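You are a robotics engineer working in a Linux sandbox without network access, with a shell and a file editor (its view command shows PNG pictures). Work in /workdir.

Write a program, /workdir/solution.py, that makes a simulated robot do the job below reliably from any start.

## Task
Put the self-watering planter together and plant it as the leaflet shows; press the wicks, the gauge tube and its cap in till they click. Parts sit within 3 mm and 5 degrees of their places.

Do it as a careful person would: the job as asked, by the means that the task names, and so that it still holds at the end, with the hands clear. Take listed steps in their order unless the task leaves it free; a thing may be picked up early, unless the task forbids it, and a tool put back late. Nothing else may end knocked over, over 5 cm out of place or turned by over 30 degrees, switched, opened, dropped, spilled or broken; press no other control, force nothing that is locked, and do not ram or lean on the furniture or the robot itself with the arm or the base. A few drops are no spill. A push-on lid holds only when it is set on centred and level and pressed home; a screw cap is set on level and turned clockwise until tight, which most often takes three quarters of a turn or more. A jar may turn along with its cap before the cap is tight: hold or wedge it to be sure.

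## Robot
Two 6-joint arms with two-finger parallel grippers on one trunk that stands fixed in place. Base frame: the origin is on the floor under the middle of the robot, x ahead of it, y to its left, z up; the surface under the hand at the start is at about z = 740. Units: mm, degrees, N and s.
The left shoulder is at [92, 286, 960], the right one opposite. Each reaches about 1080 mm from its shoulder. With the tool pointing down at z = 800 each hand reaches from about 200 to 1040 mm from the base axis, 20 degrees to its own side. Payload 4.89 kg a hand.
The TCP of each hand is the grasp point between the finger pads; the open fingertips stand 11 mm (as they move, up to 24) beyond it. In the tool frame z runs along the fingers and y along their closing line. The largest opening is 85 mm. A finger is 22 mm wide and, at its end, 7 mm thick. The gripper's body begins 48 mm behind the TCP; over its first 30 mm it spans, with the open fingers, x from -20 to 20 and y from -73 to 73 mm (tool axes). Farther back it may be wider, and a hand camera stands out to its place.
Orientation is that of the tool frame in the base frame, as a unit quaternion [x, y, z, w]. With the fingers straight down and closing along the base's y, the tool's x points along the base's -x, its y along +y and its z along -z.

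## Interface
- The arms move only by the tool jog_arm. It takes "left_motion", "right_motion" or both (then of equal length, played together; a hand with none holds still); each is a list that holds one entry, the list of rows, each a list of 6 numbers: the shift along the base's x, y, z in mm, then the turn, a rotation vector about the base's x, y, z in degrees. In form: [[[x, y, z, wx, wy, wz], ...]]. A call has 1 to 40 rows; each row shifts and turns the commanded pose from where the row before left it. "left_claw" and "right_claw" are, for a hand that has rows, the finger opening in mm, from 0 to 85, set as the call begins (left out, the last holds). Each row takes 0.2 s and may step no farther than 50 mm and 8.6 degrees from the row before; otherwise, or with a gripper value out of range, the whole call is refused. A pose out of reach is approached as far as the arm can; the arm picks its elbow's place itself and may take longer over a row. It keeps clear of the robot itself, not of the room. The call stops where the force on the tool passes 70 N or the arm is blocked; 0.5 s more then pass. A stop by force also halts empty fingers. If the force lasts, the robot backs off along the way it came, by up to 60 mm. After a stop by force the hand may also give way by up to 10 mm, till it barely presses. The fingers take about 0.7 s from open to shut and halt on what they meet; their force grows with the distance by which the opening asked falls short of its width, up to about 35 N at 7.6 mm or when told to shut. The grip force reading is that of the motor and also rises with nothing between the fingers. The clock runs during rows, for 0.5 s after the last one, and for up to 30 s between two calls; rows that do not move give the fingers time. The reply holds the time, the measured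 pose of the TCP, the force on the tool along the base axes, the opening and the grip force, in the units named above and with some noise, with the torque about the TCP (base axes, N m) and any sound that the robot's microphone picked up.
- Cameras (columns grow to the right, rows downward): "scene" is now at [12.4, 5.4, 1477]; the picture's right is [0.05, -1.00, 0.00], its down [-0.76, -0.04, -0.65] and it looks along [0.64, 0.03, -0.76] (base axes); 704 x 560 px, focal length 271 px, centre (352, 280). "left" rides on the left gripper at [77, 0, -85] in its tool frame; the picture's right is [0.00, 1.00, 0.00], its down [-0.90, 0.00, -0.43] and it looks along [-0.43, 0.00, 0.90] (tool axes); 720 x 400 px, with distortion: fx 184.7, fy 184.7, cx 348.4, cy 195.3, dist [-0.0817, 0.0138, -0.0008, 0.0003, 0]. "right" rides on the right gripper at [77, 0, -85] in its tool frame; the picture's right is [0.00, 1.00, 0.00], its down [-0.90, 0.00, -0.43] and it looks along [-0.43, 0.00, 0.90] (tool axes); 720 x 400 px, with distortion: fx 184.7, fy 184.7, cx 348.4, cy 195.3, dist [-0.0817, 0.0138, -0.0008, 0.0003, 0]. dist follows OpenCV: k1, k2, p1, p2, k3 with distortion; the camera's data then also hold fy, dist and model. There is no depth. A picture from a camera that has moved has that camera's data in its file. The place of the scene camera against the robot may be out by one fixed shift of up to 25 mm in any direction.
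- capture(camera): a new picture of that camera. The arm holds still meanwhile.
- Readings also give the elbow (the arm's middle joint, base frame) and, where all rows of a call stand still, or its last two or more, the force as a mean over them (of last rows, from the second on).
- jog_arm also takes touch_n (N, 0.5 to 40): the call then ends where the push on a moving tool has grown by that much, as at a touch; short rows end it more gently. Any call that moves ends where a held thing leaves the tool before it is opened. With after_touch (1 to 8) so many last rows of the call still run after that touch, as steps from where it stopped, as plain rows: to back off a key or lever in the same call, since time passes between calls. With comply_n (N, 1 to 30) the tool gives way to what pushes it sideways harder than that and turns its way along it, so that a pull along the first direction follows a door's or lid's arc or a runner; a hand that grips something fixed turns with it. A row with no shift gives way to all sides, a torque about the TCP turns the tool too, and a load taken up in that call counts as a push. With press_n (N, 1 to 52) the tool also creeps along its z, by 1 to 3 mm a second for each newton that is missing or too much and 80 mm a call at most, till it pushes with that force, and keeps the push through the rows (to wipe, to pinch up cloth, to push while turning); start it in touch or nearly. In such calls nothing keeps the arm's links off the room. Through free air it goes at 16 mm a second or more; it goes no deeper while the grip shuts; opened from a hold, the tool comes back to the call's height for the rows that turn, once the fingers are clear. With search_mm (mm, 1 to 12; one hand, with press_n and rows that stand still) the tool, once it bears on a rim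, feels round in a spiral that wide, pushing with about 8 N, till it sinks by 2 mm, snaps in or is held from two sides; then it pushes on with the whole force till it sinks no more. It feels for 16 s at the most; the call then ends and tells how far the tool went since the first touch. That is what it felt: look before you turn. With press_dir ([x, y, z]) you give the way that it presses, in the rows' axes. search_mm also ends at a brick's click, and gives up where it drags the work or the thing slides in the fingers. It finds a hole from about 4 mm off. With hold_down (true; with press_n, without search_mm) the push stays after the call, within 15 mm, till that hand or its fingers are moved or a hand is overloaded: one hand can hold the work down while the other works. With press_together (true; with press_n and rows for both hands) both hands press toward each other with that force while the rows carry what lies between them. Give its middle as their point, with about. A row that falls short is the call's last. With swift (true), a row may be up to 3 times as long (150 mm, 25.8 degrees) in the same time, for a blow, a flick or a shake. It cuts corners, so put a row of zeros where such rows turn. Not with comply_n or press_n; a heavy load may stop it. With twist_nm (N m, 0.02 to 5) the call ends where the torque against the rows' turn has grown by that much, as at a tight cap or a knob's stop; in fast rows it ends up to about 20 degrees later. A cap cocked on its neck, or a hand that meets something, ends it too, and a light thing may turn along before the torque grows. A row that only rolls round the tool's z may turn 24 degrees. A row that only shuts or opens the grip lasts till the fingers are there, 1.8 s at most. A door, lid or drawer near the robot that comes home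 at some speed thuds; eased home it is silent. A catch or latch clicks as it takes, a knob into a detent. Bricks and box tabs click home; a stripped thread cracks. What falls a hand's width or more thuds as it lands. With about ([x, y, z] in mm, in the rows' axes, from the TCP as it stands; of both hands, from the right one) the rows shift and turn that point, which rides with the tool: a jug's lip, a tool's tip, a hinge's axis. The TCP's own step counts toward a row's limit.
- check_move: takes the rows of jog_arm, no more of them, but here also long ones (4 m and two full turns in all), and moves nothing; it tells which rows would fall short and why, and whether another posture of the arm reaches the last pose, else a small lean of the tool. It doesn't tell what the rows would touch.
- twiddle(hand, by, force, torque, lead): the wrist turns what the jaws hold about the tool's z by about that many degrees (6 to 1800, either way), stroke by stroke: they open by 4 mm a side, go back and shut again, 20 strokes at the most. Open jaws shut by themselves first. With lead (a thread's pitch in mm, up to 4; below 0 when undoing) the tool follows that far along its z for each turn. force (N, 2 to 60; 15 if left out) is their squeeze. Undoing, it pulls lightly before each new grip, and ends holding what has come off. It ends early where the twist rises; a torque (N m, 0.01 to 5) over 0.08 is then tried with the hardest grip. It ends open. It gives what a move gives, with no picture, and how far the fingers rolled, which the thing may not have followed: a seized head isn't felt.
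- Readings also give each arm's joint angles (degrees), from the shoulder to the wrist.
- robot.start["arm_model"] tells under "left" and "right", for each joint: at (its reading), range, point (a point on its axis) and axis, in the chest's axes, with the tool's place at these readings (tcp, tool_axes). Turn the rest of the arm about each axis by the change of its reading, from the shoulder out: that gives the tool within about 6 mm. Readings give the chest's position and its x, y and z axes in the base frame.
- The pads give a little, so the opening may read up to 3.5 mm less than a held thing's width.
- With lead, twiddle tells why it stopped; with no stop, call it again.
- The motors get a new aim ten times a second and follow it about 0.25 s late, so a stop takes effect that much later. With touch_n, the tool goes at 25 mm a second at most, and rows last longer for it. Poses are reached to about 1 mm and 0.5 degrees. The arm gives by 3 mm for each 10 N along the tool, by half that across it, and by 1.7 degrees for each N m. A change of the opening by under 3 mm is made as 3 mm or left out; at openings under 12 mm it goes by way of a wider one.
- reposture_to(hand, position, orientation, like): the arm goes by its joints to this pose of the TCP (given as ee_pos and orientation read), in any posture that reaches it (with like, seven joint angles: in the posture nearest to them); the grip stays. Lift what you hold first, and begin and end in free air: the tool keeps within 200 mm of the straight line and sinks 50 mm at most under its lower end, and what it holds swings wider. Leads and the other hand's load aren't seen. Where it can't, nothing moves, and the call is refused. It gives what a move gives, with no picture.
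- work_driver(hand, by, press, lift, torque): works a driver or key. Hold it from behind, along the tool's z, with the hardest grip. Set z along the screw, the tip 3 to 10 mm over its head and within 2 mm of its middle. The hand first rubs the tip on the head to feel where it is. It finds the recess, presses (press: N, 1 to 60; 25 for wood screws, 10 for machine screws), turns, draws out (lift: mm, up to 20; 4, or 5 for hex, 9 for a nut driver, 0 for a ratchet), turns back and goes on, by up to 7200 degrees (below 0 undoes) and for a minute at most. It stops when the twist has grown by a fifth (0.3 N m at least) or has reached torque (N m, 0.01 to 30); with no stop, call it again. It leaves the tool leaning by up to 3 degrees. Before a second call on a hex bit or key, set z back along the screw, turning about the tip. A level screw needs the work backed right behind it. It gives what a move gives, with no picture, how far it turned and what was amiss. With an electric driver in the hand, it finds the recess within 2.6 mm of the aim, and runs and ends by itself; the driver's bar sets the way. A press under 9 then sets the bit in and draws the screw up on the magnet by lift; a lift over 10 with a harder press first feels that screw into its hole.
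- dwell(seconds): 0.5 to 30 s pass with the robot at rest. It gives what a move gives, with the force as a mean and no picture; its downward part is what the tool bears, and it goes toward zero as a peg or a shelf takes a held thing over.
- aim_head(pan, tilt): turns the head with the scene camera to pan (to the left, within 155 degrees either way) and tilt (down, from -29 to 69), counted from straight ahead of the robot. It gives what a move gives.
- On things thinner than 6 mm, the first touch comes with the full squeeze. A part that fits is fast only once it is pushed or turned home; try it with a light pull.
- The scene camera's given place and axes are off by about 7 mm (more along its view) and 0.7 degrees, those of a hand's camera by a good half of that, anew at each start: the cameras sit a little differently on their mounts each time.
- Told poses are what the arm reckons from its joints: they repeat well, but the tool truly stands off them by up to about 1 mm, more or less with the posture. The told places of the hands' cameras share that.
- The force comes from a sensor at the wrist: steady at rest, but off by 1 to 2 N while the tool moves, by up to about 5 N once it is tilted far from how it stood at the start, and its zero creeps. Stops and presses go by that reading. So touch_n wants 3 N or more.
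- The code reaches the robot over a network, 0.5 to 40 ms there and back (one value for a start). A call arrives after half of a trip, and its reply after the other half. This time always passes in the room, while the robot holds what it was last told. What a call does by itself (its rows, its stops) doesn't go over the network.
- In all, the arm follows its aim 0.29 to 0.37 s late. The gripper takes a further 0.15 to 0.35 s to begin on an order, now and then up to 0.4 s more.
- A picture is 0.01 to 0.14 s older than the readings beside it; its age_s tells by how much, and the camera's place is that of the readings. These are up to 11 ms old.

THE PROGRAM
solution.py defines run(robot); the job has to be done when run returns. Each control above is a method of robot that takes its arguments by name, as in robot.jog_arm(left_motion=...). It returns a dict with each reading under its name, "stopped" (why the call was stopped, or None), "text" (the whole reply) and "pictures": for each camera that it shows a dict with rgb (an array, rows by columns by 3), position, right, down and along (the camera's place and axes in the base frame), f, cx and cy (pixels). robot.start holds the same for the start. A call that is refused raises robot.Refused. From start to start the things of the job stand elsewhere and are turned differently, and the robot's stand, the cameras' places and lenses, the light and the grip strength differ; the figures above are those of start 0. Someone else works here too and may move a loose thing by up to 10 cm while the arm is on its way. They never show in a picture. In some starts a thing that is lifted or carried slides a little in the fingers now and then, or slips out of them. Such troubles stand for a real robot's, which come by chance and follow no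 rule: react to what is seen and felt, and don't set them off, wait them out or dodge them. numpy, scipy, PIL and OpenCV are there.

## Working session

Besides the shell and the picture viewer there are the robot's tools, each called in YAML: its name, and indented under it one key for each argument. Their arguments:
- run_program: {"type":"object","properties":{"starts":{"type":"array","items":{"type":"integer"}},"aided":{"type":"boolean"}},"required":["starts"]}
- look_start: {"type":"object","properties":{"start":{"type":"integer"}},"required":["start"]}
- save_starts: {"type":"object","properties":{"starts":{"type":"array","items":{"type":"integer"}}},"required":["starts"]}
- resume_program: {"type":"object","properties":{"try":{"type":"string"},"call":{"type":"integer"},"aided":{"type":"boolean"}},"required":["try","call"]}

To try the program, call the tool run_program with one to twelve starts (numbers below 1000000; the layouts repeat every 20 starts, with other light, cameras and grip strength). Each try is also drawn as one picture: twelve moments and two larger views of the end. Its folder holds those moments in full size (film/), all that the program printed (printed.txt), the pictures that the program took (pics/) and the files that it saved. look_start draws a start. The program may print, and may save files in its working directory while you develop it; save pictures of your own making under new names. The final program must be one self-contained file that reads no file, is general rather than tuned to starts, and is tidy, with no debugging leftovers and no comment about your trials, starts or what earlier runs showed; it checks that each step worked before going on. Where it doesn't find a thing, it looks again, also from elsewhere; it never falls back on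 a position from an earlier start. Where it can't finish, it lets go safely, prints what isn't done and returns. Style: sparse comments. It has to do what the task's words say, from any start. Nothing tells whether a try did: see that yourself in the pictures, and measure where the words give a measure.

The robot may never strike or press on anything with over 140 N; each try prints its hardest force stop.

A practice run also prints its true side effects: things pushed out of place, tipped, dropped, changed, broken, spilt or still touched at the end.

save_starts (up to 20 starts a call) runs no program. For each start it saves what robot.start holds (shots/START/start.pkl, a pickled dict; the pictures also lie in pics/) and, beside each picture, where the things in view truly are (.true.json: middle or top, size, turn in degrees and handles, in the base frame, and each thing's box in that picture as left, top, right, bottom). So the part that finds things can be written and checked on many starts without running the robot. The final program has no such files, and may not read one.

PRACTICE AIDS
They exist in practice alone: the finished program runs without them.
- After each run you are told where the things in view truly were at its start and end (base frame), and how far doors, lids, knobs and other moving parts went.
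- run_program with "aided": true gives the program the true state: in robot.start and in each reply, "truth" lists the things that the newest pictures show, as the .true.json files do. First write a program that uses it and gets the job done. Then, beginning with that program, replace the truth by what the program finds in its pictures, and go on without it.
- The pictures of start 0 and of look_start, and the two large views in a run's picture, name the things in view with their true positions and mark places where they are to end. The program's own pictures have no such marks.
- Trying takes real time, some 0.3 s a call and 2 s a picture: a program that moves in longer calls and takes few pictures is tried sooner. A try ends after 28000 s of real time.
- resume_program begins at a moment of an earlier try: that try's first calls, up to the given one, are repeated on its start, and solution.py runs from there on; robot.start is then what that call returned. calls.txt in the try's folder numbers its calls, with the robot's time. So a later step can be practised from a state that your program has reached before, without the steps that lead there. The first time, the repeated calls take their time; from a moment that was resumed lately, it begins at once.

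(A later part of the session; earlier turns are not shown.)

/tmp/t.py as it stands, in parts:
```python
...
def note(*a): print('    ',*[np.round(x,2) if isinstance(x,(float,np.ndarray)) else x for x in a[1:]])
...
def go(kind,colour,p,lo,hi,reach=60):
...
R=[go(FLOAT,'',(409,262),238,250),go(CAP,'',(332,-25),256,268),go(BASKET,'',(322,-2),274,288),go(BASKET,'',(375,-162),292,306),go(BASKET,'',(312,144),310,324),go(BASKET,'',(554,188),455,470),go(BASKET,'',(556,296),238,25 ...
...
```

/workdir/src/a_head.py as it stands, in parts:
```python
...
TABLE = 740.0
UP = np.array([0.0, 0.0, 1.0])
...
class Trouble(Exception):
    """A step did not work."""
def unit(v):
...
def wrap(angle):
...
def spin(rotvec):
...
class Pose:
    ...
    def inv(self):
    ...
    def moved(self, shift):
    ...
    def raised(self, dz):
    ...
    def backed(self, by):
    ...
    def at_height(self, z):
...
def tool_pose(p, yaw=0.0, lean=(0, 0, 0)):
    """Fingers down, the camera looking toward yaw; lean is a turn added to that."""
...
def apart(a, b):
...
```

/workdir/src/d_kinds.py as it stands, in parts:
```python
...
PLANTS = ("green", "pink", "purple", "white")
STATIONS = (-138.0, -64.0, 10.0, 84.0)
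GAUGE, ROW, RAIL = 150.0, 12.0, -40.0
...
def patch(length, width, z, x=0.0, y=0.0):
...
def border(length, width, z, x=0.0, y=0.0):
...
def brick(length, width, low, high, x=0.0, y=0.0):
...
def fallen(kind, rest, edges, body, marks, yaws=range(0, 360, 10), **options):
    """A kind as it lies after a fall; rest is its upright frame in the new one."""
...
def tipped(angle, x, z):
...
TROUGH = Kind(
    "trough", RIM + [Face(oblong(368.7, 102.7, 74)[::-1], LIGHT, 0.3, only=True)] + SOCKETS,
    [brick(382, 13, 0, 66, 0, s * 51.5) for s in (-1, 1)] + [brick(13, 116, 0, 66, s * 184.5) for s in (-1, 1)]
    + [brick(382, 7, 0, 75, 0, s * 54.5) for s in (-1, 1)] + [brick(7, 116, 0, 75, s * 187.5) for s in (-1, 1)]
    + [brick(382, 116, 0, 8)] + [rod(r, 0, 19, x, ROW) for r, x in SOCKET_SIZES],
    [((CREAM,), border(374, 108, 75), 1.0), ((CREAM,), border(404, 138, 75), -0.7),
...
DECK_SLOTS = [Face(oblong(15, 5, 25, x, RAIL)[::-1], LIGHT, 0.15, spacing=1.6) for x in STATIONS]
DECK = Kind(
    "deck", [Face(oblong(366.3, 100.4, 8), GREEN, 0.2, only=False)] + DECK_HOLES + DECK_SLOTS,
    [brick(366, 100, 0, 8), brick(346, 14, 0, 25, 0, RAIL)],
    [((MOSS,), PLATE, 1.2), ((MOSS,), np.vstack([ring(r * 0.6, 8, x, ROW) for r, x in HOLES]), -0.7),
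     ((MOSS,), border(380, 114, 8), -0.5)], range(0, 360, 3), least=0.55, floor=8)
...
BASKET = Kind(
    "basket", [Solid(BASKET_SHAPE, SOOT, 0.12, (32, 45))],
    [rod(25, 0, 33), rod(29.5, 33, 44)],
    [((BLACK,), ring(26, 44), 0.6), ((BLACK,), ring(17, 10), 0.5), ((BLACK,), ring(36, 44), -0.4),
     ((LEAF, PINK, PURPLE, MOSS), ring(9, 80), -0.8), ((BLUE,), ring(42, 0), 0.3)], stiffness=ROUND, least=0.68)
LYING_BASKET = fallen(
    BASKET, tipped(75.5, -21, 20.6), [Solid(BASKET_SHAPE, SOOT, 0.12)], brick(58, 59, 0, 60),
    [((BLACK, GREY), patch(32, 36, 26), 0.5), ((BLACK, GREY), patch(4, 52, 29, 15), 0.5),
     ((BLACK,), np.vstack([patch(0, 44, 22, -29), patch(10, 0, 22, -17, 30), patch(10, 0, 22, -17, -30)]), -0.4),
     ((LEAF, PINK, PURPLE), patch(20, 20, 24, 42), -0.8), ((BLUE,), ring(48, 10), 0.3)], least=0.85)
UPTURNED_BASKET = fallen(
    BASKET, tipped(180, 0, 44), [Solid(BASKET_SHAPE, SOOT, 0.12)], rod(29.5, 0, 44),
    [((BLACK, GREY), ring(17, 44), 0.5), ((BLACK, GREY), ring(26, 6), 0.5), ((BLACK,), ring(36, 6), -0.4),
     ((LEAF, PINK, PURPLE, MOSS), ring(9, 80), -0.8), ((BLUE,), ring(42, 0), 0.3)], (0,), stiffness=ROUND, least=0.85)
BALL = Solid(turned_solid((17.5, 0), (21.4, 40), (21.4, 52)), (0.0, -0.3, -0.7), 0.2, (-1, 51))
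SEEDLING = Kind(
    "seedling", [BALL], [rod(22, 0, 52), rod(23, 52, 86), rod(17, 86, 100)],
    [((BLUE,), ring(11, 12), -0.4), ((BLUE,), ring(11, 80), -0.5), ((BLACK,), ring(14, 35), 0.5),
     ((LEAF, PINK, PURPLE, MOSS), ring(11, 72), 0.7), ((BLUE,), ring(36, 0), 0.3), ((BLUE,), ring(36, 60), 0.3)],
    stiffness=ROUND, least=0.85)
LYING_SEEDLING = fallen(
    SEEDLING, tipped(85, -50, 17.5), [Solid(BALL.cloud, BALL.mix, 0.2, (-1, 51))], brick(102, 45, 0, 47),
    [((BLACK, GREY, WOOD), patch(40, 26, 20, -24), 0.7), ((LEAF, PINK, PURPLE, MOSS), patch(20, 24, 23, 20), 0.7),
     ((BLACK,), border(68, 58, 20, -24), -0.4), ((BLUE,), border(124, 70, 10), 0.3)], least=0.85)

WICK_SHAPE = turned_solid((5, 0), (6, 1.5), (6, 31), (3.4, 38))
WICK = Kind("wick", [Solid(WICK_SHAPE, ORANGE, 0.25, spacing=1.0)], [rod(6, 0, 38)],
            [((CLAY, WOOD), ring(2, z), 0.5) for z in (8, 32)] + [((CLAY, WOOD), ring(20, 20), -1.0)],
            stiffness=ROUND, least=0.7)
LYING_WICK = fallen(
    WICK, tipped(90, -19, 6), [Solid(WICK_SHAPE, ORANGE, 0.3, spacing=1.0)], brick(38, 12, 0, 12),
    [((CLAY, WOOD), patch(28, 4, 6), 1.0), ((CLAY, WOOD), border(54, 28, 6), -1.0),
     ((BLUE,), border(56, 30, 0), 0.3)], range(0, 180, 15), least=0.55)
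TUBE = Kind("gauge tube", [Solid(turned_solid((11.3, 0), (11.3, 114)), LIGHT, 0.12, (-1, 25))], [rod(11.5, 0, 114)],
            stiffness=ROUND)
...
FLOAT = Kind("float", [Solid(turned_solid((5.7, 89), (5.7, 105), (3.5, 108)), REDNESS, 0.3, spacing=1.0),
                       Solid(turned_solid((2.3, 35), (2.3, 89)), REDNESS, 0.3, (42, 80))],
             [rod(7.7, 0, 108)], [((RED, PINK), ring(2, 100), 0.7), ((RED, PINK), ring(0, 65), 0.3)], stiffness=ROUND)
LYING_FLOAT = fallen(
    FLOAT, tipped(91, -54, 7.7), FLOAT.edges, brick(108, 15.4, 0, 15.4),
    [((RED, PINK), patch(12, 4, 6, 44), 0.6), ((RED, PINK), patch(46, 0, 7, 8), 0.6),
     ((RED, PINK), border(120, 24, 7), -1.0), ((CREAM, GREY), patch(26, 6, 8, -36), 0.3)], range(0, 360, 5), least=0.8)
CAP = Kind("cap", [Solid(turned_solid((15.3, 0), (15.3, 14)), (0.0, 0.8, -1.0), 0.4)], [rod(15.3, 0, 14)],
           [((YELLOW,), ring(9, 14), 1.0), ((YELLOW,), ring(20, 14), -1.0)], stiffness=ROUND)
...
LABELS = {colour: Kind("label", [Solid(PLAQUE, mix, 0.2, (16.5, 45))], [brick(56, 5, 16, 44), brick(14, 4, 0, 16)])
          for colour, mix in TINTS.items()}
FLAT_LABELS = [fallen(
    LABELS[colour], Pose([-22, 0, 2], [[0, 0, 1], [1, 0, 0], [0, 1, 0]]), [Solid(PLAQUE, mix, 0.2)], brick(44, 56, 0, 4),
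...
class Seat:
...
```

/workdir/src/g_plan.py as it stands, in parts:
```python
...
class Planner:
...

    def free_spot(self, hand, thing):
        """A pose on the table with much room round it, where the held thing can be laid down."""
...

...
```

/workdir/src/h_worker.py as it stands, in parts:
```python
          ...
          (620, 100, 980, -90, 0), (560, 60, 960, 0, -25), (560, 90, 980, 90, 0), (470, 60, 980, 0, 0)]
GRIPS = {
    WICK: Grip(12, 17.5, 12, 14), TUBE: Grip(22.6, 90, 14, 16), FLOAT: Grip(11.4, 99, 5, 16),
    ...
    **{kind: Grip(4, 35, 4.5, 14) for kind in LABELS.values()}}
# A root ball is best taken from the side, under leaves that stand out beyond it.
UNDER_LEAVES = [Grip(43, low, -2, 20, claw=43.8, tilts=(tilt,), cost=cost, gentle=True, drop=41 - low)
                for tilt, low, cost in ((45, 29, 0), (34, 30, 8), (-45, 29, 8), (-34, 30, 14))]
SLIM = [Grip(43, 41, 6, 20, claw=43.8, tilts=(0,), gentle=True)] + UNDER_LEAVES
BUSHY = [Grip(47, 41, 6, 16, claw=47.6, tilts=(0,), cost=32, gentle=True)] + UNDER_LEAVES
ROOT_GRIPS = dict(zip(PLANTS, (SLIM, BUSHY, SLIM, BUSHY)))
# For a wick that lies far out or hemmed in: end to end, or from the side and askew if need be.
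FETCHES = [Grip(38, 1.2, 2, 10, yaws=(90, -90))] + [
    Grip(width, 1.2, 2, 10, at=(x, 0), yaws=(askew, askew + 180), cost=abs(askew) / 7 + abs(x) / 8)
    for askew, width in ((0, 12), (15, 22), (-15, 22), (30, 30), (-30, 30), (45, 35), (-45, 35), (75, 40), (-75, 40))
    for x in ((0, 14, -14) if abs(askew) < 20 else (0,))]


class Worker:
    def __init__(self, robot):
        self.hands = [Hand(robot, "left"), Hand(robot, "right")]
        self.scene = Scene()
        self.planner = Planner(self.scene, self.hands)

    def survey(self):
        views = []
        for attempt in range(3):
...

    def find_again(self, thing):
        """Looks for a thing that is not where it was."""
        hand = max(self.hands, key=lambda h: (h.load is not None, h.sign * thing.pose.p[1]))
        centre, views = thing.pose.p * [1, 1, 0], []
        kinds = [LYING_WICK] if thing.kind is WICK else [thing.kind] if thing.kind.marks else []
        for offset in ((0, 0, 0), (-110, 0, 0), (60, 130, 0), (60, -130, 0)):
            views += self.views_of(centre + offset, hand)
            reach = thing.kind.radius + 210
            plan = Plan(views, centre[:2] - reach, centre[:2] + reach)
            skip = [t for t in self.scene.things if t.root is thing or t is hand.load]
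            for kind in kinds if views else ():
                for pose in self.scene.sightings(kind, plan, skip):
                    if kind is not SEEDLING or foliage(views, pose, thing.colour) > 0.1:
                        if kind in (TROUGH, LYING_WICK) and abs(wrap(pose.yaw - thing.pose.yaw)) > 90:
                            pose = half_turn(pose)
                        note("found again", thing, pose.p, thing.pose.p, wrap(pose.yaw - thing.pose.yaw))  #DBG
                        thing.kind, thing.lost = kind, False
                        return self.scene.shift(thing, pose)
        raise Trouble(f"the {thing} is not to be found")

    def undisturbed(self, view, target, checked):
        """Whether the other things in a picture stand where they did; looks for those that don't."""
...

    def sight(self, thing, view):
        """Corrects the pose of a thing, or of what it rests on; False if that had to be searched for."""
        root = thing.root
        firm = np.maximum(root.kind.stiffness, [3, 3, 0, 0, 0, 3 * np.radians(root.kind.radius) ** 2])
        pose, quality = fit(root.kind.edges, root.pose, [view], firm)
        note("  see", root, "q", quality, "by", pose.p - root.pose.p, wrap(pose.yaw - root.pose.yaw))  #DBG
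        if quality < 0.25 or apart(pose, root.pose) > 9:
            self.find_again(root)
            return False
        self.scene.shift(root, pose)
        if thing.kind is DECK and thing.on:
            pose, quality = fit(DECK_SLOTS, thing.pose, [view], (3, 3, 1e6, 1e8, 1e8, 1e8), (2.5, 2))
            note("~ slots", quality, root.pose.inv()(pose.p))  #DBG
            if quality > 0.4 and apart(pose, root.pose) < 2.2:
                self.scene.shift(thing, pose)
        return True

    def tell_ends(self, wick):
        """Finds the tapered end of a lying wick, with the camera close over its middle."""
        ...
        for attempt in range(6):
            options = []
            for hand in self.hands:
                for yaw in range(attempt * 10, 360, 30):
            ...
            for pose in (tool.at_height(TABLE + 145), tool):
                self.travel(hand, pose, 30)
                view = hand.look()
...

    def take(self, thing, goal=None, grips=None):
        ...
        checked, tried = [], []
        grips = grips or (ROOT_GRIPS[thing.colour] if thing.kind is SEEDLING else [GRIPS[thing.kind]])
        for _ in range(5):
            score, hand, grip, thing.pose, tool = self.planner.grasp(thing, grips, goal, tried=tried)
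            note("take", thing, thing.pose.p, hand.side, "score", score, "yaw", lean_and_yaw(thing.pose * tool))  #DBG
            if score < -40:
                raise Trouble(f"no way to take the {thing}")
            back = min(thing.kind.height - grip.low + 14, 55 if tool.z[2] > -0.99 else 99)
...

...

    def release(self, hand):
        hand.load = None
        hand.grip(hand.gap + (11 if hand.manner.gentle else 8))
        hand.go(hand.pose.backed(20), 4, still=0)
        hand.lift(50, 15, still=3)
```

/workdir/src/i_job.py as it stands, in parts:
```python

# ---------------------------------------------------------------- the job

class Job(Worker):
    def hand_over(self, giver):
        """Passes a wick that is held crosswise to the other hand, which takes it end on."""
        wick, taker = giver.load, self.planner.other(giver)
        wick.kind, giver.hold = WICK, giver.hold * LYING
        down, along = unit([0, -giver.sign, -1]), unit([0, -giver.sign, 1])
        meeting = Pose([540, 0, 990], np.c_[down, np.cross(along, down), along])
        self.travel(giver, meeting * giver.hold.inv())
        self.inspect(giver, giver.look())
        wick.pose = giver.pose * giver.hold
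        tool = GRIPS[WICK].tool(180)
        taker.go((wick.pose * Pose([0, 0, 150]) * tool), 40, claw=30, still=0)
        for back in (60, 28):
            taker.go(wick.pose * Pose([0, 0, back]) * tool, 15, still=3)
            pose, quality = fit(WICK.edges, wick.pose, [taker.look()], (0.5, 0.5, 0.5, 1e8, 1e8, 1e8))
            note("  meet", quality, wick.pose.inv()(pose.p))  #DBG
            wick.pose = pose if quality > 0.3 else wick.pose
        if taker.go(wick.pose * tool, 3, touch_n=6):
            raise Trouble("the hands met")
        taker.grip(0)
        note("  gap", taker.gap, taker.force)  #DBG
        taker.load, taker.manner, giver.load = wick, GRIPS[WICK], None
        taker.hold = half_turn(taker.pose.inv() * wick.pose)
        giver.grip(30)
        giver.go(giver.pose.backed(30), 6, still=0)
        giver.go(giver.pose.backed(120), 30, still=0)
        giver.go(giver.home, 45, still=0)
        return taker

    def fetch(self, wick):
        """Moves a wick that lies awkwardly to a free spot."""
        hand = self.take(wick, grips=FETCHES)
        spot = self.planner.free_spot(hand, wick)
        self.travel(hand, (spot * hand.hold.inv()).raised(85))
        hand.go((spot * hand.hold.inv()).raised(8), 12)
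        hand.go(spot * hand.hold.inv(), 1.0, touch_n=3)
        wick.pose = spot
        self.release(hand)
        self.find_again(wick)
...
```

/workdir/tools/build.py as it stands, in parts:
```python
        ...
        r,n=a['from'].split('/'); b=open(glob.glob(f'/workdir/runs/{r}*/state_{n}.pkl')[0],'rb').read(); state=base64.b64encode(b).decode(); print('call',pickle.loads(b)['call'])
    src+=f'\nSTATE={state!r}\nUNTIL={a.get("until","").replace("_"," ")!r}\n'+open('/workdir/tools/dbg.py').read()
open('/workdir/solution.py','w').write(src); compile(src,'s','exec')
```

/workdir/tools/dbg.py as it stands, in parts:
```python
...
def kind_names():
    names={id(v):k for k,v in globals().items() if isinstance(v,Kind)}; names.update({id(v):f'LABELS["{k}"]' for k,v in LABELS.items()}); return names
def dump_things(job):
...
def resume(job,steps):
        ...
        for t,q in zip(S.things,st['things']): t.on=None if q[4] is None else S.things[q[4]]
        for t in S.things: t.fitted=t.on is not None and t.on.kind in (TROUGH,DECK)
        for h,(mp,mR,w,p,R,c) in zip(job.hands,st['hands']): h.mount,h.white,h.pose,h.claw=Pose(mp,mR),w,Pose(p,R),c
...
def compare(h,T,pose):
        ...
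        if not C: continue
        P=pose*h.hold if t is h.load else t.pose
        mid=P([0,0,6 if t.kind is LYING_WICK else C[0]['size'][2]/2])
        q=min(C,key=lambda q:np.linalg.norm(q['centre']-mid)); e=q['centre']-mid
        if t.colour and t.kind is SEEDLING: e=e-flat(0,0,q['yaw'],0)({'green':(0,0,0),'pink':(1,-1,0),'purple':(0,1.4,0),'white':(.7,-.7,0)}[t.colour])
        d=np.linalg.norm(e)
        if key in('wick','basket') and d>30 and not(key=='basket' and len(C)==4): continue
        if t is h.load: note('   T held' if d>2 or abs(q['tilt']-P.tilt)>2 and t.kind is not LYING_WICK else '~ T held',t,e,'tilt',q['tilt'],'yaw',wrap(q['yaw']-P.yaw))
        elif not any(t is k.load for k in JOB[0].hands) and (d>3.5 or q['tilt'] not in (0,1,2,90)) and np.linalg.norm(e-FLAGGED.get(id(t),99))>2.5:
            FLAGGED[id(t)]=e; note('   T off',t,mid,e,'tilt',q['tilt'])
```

View /workdir/v/a.png

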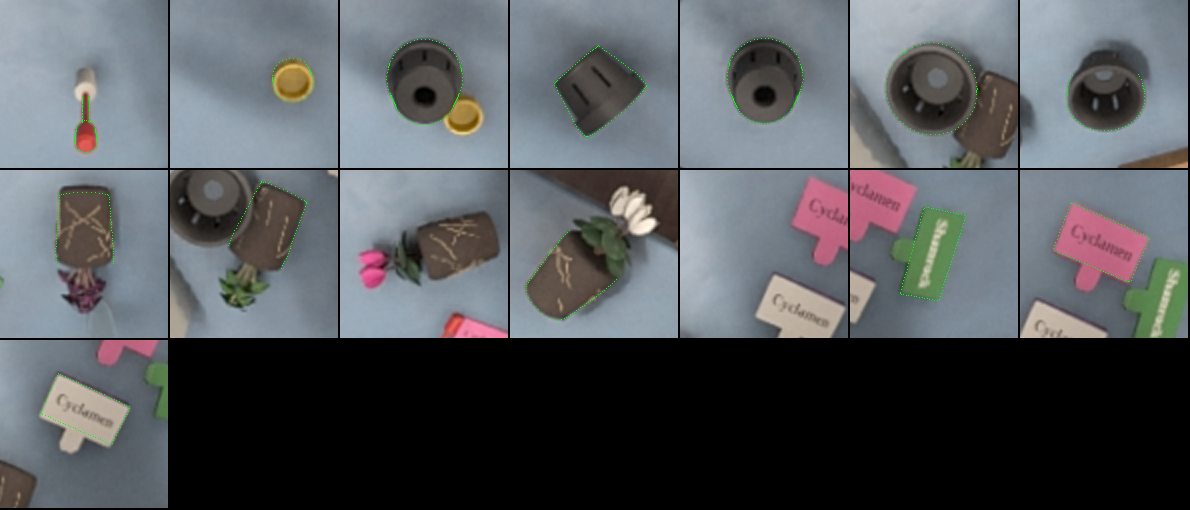

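```bash
cd /workdir && cat > /tmp/e.py <<'E'
exec(open('/workdir/tools/sub.py').read())
swap('d_kinds.py','LYING_SEEDLING = ','WICK_SHAPE = ','''LYING_SEEDLING = fallen(
    SEEDLING, tipped(85, -50, 17.5), [Solid(BALL.cloud, BALL.mix, 0.2)], brick(102, 45, 0, 47),
    [((BLACK, GREY, WOOD), patch(46, 28, 20, -24), 0.8), ((LEAF, PINK, PURPLE, MOSS), patch(24, 20, 23, 24), 0.4),
     ((BLACK, GREY, WOOD), np.vstack([patch(0, 44, 20, -56), patch(30, 0, 20, -24, 28), patch(30, 0, 20, -24, -28)]), -0.6),
     ((BLUE,), border(124, 70, 10), 0.3)], least=0.8)

''')
swap('h_worker.py','GRIPS = {','# For a wick that','''# A root ball is best taken from the side, under leaves that stand out beyond it.
UNDER_LEAVES = [Grip(43, low, -2, 20, claw=43.8, tilts=(tilt,), cost=cost, gentle=True, drop=41 - low)
                for tilt, low, cost in ((45, 29, 0), (34, 30, 8), (-45, 29, 8), (-34, 30, 14))]
SLIM = [Grip(43, 41, 6, 20, claw=43.8, tilts=(0,), gentle=True)] + UNDER_LEAVES
BUSHY = [Grip(47, 41, 6, 16, claw=47.6, tilts=(0,), cost=32, gentle=True)] + UNDER_LEAVES
ROOT_GRIPS = dict(zip(PLANTS, (SLIM, BUSHY, SLIM, BUSHY)))
GRIPS = {
    WICK: [Grip(12, 17.5, 12, 14)], TUBE: [Grip(22.6, 90, 14, 16)], FLOAT: [Grip(11.4, 99, 5, 16)],
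    CAP: [Grip(30.6, 3, 6, 14)], BASKET: [Grip(58.6, 35, 5, 14, claw=54)],
    DECK: [Grip(20.6, 1.2, 4, 18, at=(-27, ROW), yaws=(90, -90), tilts=(0,))],
    **{kind: [Grip(4, 35, 4.5, 14)] for kind in LABELS.values()},
    LYING_WICK: [Grip(12, 1.5, 5, 12, at=(-17, 0), tilts=(0,))],
    LYING_FLOAT: [Grip(15.4, 1.5, 6, 14, at=(-32, 0), tilts=(0,))],
    LYING_BASKET: [Grip(52, 14, 9, 20, claw=47, at=(-11, 0), yaws=(yaw,), tilts=(tilt,))
                   for yaw, tilt in ((0, 14), (180, -14))],
    UPTURNED_BASKET: [Grip(50, 23, 6, 20, claw=45, tilts=(45, -45))],
    LYING_SEEDLING: [Grip(43, 11, 6, 20, claw=43.8, at=(-7, 0), yaws=(yaw,), tilts=(sign * tilt,),
                          cost=(40 - tilt) * 0.6, gentle=True)
                     for yaw, sign in ((0, -1), (180, 1)) for tilt in (40, 25, 0)],
    **{kind: [Grip(56, 1.0, 2, 12, at=(4, 0), tilts=(0,))] for kind in FLAT_LABELS}}
''')
swap('h_worker.py','    def find_again(','    def undisturbed','''    def find_again(self, thing):
        """Looks for a thing that is not where it was, however it may lie now."""
        hand = max(self.hands, key=lambda h: (h.load is not None, h.sign * thing.pose.p[1]))
        centre, views = thing.pose.p * [1, 1, 0], []
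        skip = [t for t in self.scene.things if t is hand.load or t is thing or t.root is thing]
        for offset in ((0, 0, 0), (-120, 0, 0), (60, 150, 0), (60, -150, 0), (-150, 200, 0), (-150, -200, 0)):
            views += self.views_of(centre + offset, hand)
            reach = thing.kind.radius + 210 + np.linalg.norm(offset) / 2
            found = views and self.scene.recognise(thing, Plan(views, centre[:2] - reach, centre[:2] + reach), skip)
            if found:
                thing.kind, pose, thing.on = found
                if thing.kind in (TROUGH, LYING_WICK) and abs(wrap(pose.yaw - thing.pose.yaw)) > 90:
                    pose = half_turn(pose)
                note("found again", thing, thing.kind.upright.rests.index(thing.kind), thing.on, pose.p, thing.pose.p, wrap(pose.yaw - thing.pose.yaw))  #DBG
                thing.lost, thing.loose = False, True
                return self.scene.shift(thing, pose)
        raise Trouble(f"the {thing} is not to be found")

''')
swap('h_worker.py','    def sight(','    def tell_ends','''    def sight(self, thing, view):
        """Corrects the poses of a thing and of what it rests on; False if one had to be searched for."""
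        for body in [thing.root] + [thing] * (thing.loose and thing.on is not None):
            firm = np.maximum(body.kind.stiffness, [3, 3, 0, 0, 0, 3 * np.radians(body.kind.radius) ** 2])
            pose, quality = fit(body.kind.edges, body.pose, [view], firm)
            note("  see", body, "q", quality, "by", pose.p - body.pose.p, wrap(pose.yaw - body.pose.yaw))  #DBG
            if quality < 0.25 or apart(pose, body.pose) > 9:
                self.find_again(body)
                return False
            self.scene.shift(body, pose)
        if thing.kind is DECK and thing.fitted:
            pose, quality = fit(DECK_SLOTS, thing.pose, [view], (3, 3, 1e6, 1e8, 1e8, 1e8), (2.5, 2))
            note("~ slots", quality, thing.root.pose.inv()(pose.p))  #DBG
            if quality > 0.4 and apart(pose, thing.root.pose) < 2.2:
                self.scene.shift(thing, pose)
        return True

''')
swap('h_worker.py','            options = []\n','                self.travel(hand, pose, 30)','''            options = [o for hand in self.hands for o in self.planner.overhead(hand, wick.pose.p, 45, 30, attempt * 10)]
            if not options:
                return False
            _, hand, tool = min(options, key=lambda o: o[0])
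            for pose in (tool.at_height(wick.pose.p[2] + 145), tool):
''')
sub('g_plan.py','''    def free_spot(''','''    def overhead(self, hand, point, lowest, gap, first_yaw=0):
        """Costs, hand and poses that put the camera straight over a point, as low as there is room."""
        for yaw in range(first_yaw, 360, 30):
            for height in (lowest, lowest + 25, lowest + 55, lowest + 85):
                tool = tool_pose(point + UP * height, yaw)
                tool = tool.moved((tool.p - tool(hand.mount.p)) * [1, 1, 0])
                if all(self.room(hand, p, gap, enough=16) > 15 for p in (tool, tool.at_height(point[2] + 145))):
                    yield height + abs(Posture(hand.sign, tool).roll) / 10 - hand.sign * point[1] / 10, hand, tool
                    break

    def free_spot(''')
sub('h_worker.py','''        grips = grips or (ROOT_GRIPS[thing.colour] if thing.kind is SEEDLING else [GRIPS[thing.kind]])
        for _ in range(5):
            score, hand, grip, thing.pose, tool = self.planner.grasp(thing, grips, goal, tried=tried)
''','''        for _ in range(5):
            usual = ROOT_GRIPS[thing.colour] if thing.kind is SEEDLING else GRIPS[thing.kind]
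            score, hand, grip, thing.pose, tool = self.planner.grasp(
                thing, grips or usual, goal if thing.kind is thing.kind.upright else None, tried=tried)
''','''    def release(self''','''    def seated(self, hand, thing):
        """Whether a part shows in its place, from where the hand is or else from straight above."""
        shades, points = SEATS[thing.kind].badge
        top = thing.pose([0, 0, thing.kind.height])
        above = sorted(self.planner.overhead(hand, top, 70, hand.claw), key=lambda o: o[0])
        for tool in [None] * (thing.kind is not SEEDLING) + [option[2] for option in above[::4]]:
            if tool:
                self.travel(hand, tool)
            share = showing([hand.look()], thing.pose(points), shades)
            note("~ badge" if share > 0.6 else "badge", share)  #DBG
            if share > 0.4:
                return True
        return False

    def set_down(self, hand):
        """Puts the held thing on a free spot of the table."""
        thing = hand.load
        spot = self.planner.free_spot(hand, thing)
        self.travel(hand, (spot * hand.hold.inv()).raised(85))
        hand.go((spot * hand.hold.inv()).raised(8), 12)
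        self.ease(hand, spot * hand.hold.inv(), 3)
        thing.pose, thing.on, thing.loose = spot, None, True
        self.release(hand)

    def ease(self, hand, tool, force):
        """Goes down till it touches; a thing that leaves the fingers there has been set down."""
        try:
            hand.go(tool, 1.0, touch_n=force)
        except Trouble:
            if hand.load:
                raise

    def release(self''')
open('/workdir/src/i_job.py','w').write('''

# ---------------------------------------------------------------- the job

class Job(Worker):
    def hand_over(self, giver):
        """Passes a thing that was picked up lying to the other hand, which takes it by its top."""
        thing, taker = giver.load, self.planner.other(giver)
        grip, reach = GRIPS[thing.kind][0], giver.hold.R[2]
        across, tilt = unit(reach * [1, 1, 0]), max(np.degrees(np.arcsin(reach[2])), 0)
        along = spin([giver.sign * tilt, 0, 0]) @ unit([0, -giver.sign, 1])
        down = np.cross(along, [-giver.sign, 0, 0])
        meeting = np.c_[down, np.cross(along, down), along] @ np.array([across, np.cross(UP, across), UP])
        thing.pose = Pose([540, 0, 1005] - along * (grip.low + 3), meeting)
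        self.travel(giver, thing.pose * giver.hold.inv())
        self.inspect(giver, giver.look())
        thing.pose = giver.pose * giver.hold
        yaws = [np.degrees(np.arctan2(across[1], across[0])) + 180] if thing.kind.stiffness is ROUND else grip.yaws
        tool = min((grip.tool(yaw, -tilt) for yaw in yaws), key=lambda t: abs(Posture(taker.sign, thing.pose * t).roll))
        taker.go((thing.pose * tool).backed(150), 40, claw=grip.width + 18, still=0)
        for back in (60, 28):
            taker.go((thing.pose * tool).backed(back), 15, still=3)
            pose, quality = fit(thing.kind.edges, thing.pose, [taker.look()], (0.5, 0.5, 0.5, 1e8, 1e8, 1e8))
            note("  meet", quality, thing.pose.inv()(pose.p))  #DBG
            if quality > 0.3 and np.linalg.norm(pose.p - thing.pose.p) < 6:
                thing.pose = pose
        giver.jog([])
        if taker.go(thing.pose * tool, 3, touch_n=6) or not self.close(taker, grip):
            taker.grip(grip.width + 18)
            taker.go(taker.pose.backed(150), 15)
            raise Trouble(f"the {thing} could not be passed on")
        taker.load, taker.hold, taker.manner, giver.load = thing, taker.pose.inv() * thing.pose, grip, None
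        giver.grip(giver.gap + 18)
        giver.go(giver.pose.backed(40), 6, still=0)
        giver.go(giver.pose.backed(110), 30, still=0)
        giver.go(giver.home, 45, still=0)

    def pick_up(self, thing, goal):
        """Takes a thing; one that lies badly is moved to a free spot first."""
        for _ in range(3):
            if thing.kind is LYING_WICK and not (
                    self.tell_ends(thing) and self.planner.grasp(thing, GRIPS[thing.kind])[0] > 5):
                hand = self.take(thing, grips=FETCHES)
            else:
                hand = self.take(thing, goal)
                lying, thing.kind, hand.hold = thing.kind, thing.kind.upright, hand.hold * thing.kind.rest
                if lying is not LYING_SEEDLING:
                    return
            self.set_down(hand)
            self.find_again(thing)
        raise Trouble(f"could not get hold of the {thing}")

    def put(self, hand, station):
        """Sets the held thing into its seat, lets go, and checks that it is there."""
        thing, seat = hand.load, SEATS[hand.load.kind]
        base = self.scene.one(seat.base)
        goal = self.bring(hand, base, seat.at(station))
        clicked = not seat.snaps
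        try:
            self.lower(hand, goal)
            clicked = clicked or self.press(hand, (goal * hand.hold.inv()).p[2] - 2.5)
        except Trouble:
            if hand.load:
                raise
        thing.pose, thing.on, thing.lost, thing.loose = goal.raised(-seat.drop), base, False, False
        self.release(hand)
        if seat.badge and not self.seated(hand, thing):
            thing.lost = True
            raise Trouble(f"the {thing} is not in its place")
        if not (clicked or self.push_home(hand, thing)):
            raise Trouble(f"the {thing} did not click")
        thing.fitted = True

    def holder(self):
        return next((hand for hand in self.hands if hand.load), None)

    def fit_part(self, kind, station, colour=""):
        if not self.holder():
            spare = [t for t in self.scene.things if t.kind.upright is kind and t.colour == colour and not t.fitted]
            goal = self.scene.one(SEATS[kind].base).pose * SEATS[kind].at(station)
            self.pick_up(min(spare, key=lambda t: (t.lost, t.kind is not kind)), goal)
        if self.holder().manner not in ROOT_GRIPS.get(colour, []) + GRIPS.get(kind, []):
            self.hand_over(self.holder())
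        self.put(self.holder(), station)

    def clear(self):
        """Brings the hands up into free air."""
        for hand in self.hands:
            if hand.pose.p[2] < TABLE + 200:
                if hand.load is None:
                    hand.grip(hand.gap + 6)
                hand.lift(min(TABLE + 200 - hand.pose.p[2], 110), 8)

    def recover(self):
        self.clear()
        for thing in self.scene.things:
            if thing.lost:
                self.find_again(thing)

    def leave(self):
        """Sets down what is still held and takes the hands away."""
        with suppress(Trouble):
            self.clear()
        for hand in self.hands:
            with suppress(Trouble):
                if hand.load:
                    self.set_down(hand)
            with suppress(Trouble):
                hand.jog(self.planner.way(hand, hand.home, 45))

    def steps(self):
        rows = list(zip(PLANTS, STATIONS))
        return [("survey", self.survey, ()),
                *((f"wick {i + 1}", self.fit_part, (WICK, x)) for i, x in enumerate(STATIONS)),
                ("deck", self.fit_part, (DECK, 0)),
                ("tube", self.fit_part, (TUBE, GAUGE)),
                ("float", self.fit_part, (FLOAT, GAUGE)),
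                ("cap", self.fit_part, (CAP, GAUGE)),
                *((f"basket {i + 1}", self.fit_part, (BASKET, x)) for i, x in enumerate(STATIONS)),
                *((f"{c} seedling", self.fit_part, (SEEDLING, x, c)) for c, x in rows),
                *((f"{c} label", self.fit_part, (LABELS[c], x, c)) for c, x in rows)]

    def carry_out(self, step, arguments):
        for attempt in range(5):
            try:
                if attempt:
                    self.recover()
                step(*arguments)
                return True
            except Trouble as trouble:
                print(f"Trouble: {trouble}.")
                note("TROUBLE", trouble)  #DBG
                if "to be found" in str(trouble):  #DBG
                    break  #DBG
        return False


def run(robot):
    job = Job(robot)
    steps = job.steps()
    steps = resume(job, steps)  #DBG
    for index, (name, step, arguments) in enumerate(steps):
        checkpoint(job, name)  #DBG
        if not job.carry_out(step, arguments):
            print("Not done:", ", ".join(s[0] for s in steps[index:]))
            break
    checkpoint(job, "end")  #DBG
    job.leave()
''')
sub('h_worker.py','''        self.ease(hand, spot * hand.hold.inv(), 3)
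''','''        hand.load = None
        hand.go(spot * hand.hold.inv(), 1.0, touch_n=3)
''')
swap('h_worker.py','    def ease(','    def release','')
E
python /tmp/e.py; python - <<'E'
s=open('/workdir/tools/dbg.py').read()
s=s.replace("""names.update({id(v):f'LABELS["{k}"]' for k,v in LABELS.items()}); return""","""names.update({id(v):f'LABELS["{k}"]' for k,v in LABELS.items()}); names.update({id(v):f'FLAT_LABELS[{k}]' for k,v in enumerate(FLAT_LABELS)}); return""")
s=s.replace("for t in S.things: t.fitted=t.on is not None and t.on.kind in (TROUGH,DECK)","for t in S.things: t.fitted=t.on is not None and t.on.kind in (TROUGH,DECK); t.loose=t.on is None or t.kind is CAP and not t.fitted")
s=s.replace("""        P=pose*h.hold if t is h.load else t.pose
        mid=P([0,0,6 if t.kind is LYING_WICK else C[0]['size'][2]/2])""","""        P=(pose*h.hold if t is h.load else t.pose)*t.kind.rest
        mid=P([0,0,{'wick':19,'basket':22,'label':22,'float':54,'tube':57,'cap':7,'deck':12.5,'trough':37.5,'seedling':51}.get(key,0)])
        if t.lost or key in('rack','leaflet'): continue""")
s=s.replace("if t.colour and t.kind is SEEDLING: e=e-flat","if t.colour and t.kind is SEEDLING: e=e-UP*(1 if t.colour in('pink','white') else -1)-flat")
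s=s.replace(" and t.kind is not LYING_WICK else"," else").replace("(d>3.5 or q['tilt'] not in (0,1,2,90))","(d>3.5 or abs(q['tilt']-P.tilt)>3)")
s+='''
def inject(names):
    """Drops the named things once, part way along their carry."""
    real=Worker.travel; left=list(names)
    def travel(self,hand,goal,claw=None):
        t=hand.load
        for item in list(left):
            if t and str(t)==item[0] and hand.pose.p[2]<990:
                left.remove(item); path=self.planner.way(hand,goal,30); k=max(1,int(len(path)*item[1]))
                hand.jog(path[:k],still=0); hand.load=None; t.pose,t.lost=hand.pose*hand.hold,True
                with suppress(Trouble): hand.jog(path[k:k+item[2]],hand.gap+22,still=3)
                with suppress(Trouble): hand.jog([],still=5)
                note('INJECT',t,t.pose.p); raise Trouble('injected')
        return real(self,hand,goal,claw)
    Worker.travel=travel
'''
open('/workdir/tools/dbg.py','w').write(s)
E
python /tmp/t.py | grep -A2 -e seedling; cat > /tmp/t2.py <<'E'
exec(open('/workdir/tools/lib.py').read())
from scipy.spatial import cKDTree
J=load_state('035_start10','tube')
for kind in [LYING_WICK,LYING_FLOAT,LYING_BASKET,UPTURNED_BASKET,FLAT_LABELS[0]]:
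  for g in GRIPS[kind]:
    for yaw in g.yaws:
      for t in g.tilts:
        for giver in J.hands:
            taker=J.planner.other(giver); hold=g.tool(yaw,t).inv()*kind.rest; K=kind.upright
            grip, reach = GRIPS[K][0], hold.R[2]
            across, tilt = unit(reach * [1, 1, 0]), max(np.degrees(np.arcsin(reach[2])), 0)
            along = spin([giver.sign * tilt, 0, 0]) @ unit([0, -giver.sign, 1])
            down = np.cross(along, [-giver.sign, 0, 0])
            P=Pose([540, 0, 1005] - along * (grip.low + 3), np.c_[down, np.cross(along, down), along] @ np.array([across, np.cross(UP, across), UP]))
            yaws = [np.degrees(np.arctan2(across[1], across[0])) + 180] if K.stiffness is ROUND else grip.yaws
            tool = min((grip.tool(y, -tilt) for y in yaws), key=lambda t: abs(Posture(taker.sign, P * t).roll))
            G,T=P*hold.inv(),P*tool; a=np.vstack([giver.balls(G,g.width),giver.balls(G,g.width+18)]); b=np.vstack([taker.balls(T,grip.width),taker.balls(T,grip.width+18)])
            d=(np.linalg.norm(a[:,None,:3]-b[:,:3],axis=2)-a[:,3:]-b[:,3]); big=(a[:,3:]+b[:,3])>0
            print(K.name,yaw,t,giver.side[0],'tilt %.0f'%tilt,G.z,T.z,Posture(giver.sign,G).ok,Posture(taker.sign,T).ok,Posture(taker.sign,T.backed(150)).ok,'roll %.0f %.0f'%(Posture(giver.sign,G).roll,Posture(taker.sign,T).roll),'d %.1f %.1f'%(d.min(),d[big].min()))
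for g in GRIPS[LYING_SEEDLING][:3]+GRIPS[LYING_BASKET][:1]+GRIPS[UPTURNED_BASKET]:
    k=LYING_SEEDLING if g.gentle else LYING_BASKET if g.low==14 else UPTURNED_BASKET; T=k.rest.inv()*g.tool(g.yaws[0],g.tilts[0]); tip=tip_reach(g.width); print(k.name,g.tilts,T([[x,0,z] for z in(tip,tip-38) for x in(-11,11)])[:,[0,2]].round(1).tolist())
E
python /tmp/t2.py
```

```text
purple seedling (505, 459) 3
     -0.53 1 [504.88 458.18 740.  ] 5.01 None
green seedling (606, 201) 3
     -0.3 1 [604.47 201.09 740.  ] -45.76 None
pink seedling (404, 311) 3
     -0.48 1 [402.01 312.52 740.  ] -91.28 None
white seedling (251, 526) 2
     -0.35 1 [251.37 525.14 740.  ] 157.23 None
float (510, 281) 3
wick 0 0 l tilt 0 [ 0.   -0.71 -0.71] [ 0.    0.71 -0.71] True True True roll -76 74 d 4.5 84.9
wick 0 0 r tilt 0 [ 0.    0.71 -0.71] [ 0.   -0.71 -0.71] True True True roll 76 -74 d 4.5 84.9
wick 180 0 l tilt 0 [ 0.   -0.71 -0.71] [ 0.    0.71 -0.71] True True True roll 104 74 d 4.5 60.9
wick 180 0 r tilt 0 [ 0.    0.71 -0.71] [ 0.   -0.71 -0.71] True True True roll -104 -74 d 4.5 60.9
float 0 0 l tilt 1 [ 0.   -0.71 -0.71] [-0.    0.71 -0.71] True True True roll -83 74 d 65.1 105.9
float 0 0 r tilt 1 [ 0.    0.71 -0.71] [ 0.   -0.71 -0.71] True True True roll 83 -74 d 65.1 105.9
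float 180 0 l tilt 1 [ 0.   -0.71 -0.71] [-0.    0.71 -0.71] True True True roll 97 74 d 65.1 75.7
float 180 0 r tilt 1 [ 0.    0.71 -0.71] [ 0.   -0.71 -0.71] True True True roll -97 -74 d 65.1 75.7
basket 0 14 l tilt 0 [ 0.   -0.7  -0.71] [ 0.    0.71 -0.71] True True True roll -76 73 d 15.5 84.3
basket 0 14 r tilt 0 [ 0.    0.7  -0.71] [ 0.   -0.71 -0.71] True True True roll 76 -73 d 15.5 84.3
basket 180 -14 l tilt 0 [ 0.   -0.7  -0.71] [ 0.    0.71 -0.71] True True True roll 104 73 d 15.5 57.9
basket 180 -14 r tilt 0 [-0.    0.7  -0.71] [ 0.   -0.71 -0.71] True True True roll -104 -73 d 15.5 57.9
basket 0 45 l tilt 45 [ 0.   -0.71 -0.71] [-0.    0.71 -0.71] True True True roll 102 75 d 14.3 80.4
basket 0 45 r tilt 45 [ 0.    0.71 -0.71] [ 0.   -0.71 -0.71] True True True roll -102 -75 d 14.3 80.4
basket 0 -45 l tilt 45 [ 0.   -0.71 -0.71] [-0.    0.71 -0.71] True True True roll -78 75 d 14.3 108.0
basket 0 -45 r tilt 45 [ 0.    0.71 -0.71] [ 0.   -0.71 -0.71] True True True roll 78 -75 d 14.3 108.0
basket 180 45 l tilt 45 [-0.   -0.71 -0.71] [-0.    0.71 -0.71] True True True roll 102 75 d 14.3 80.4
basket 180 45 r tilt 45 [ 0.    0.71 -0.71] [ 0.   -0.71 -0.71] True True True roll -102 -75 d 14.3 80.4
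basket 180 -45 l tilt 45 [ 0.   -0.71 -0.71] [-0.    0.71 -0.71] True True True roll -78 75 d 14.3 108.0
basket 180 -45 r tilt 45 [-0.    0.71 -0.71] [ 0.   -0.71 -0.71] True True True roll 78 -75 d 14.3 108.0
label 0 0 l tilt 0 [ 0.   -0.71 -0.71] [ 0.    0.71 -0.71] True True True roll -75 -16 d 17.1 65.3
label 0 0 r tilt 0 [ 0.    0.71 -0.71] [ 0.   -0.71 -0.71] True True True roll 75 16 d 17.1 65.3
label 180 0 l tilt 0 [ 0.   -0.71 -0.71] [ 0.    0.71 -0.71] True True True roll 105 -16 d 17.1 25.1
label 180 0 r tilt 0 [ 0.    0.71 -0.71] [ 0.   -0.71 -0.71] True True True roll -105 16 d 17.1 25.1
seedling (-40,) [[11.0, 51.4], [-4.5, 35.8], [-15.8, 78.3], [-31.4, 62.7]]
seedling (-25,) [[11.2, 53.4], [0.2, 34.4], [-21.7, 72.4], [-32.7, 53.4]]
seedling (0,) [[11.2, 53.2], [9.3, 31.3], [-26.7, 56.5], [-28.6, 34.6]]
basket (14,) [[6.4, 19.6], [6.2, -2.4], [-31.6, 19.9], [-31.8, -2.1]]
basket (45, -45) [[-7.8, 5.4], [7.8, 21.0], [19.1, -21.4], [34.6, -5.9]]
```

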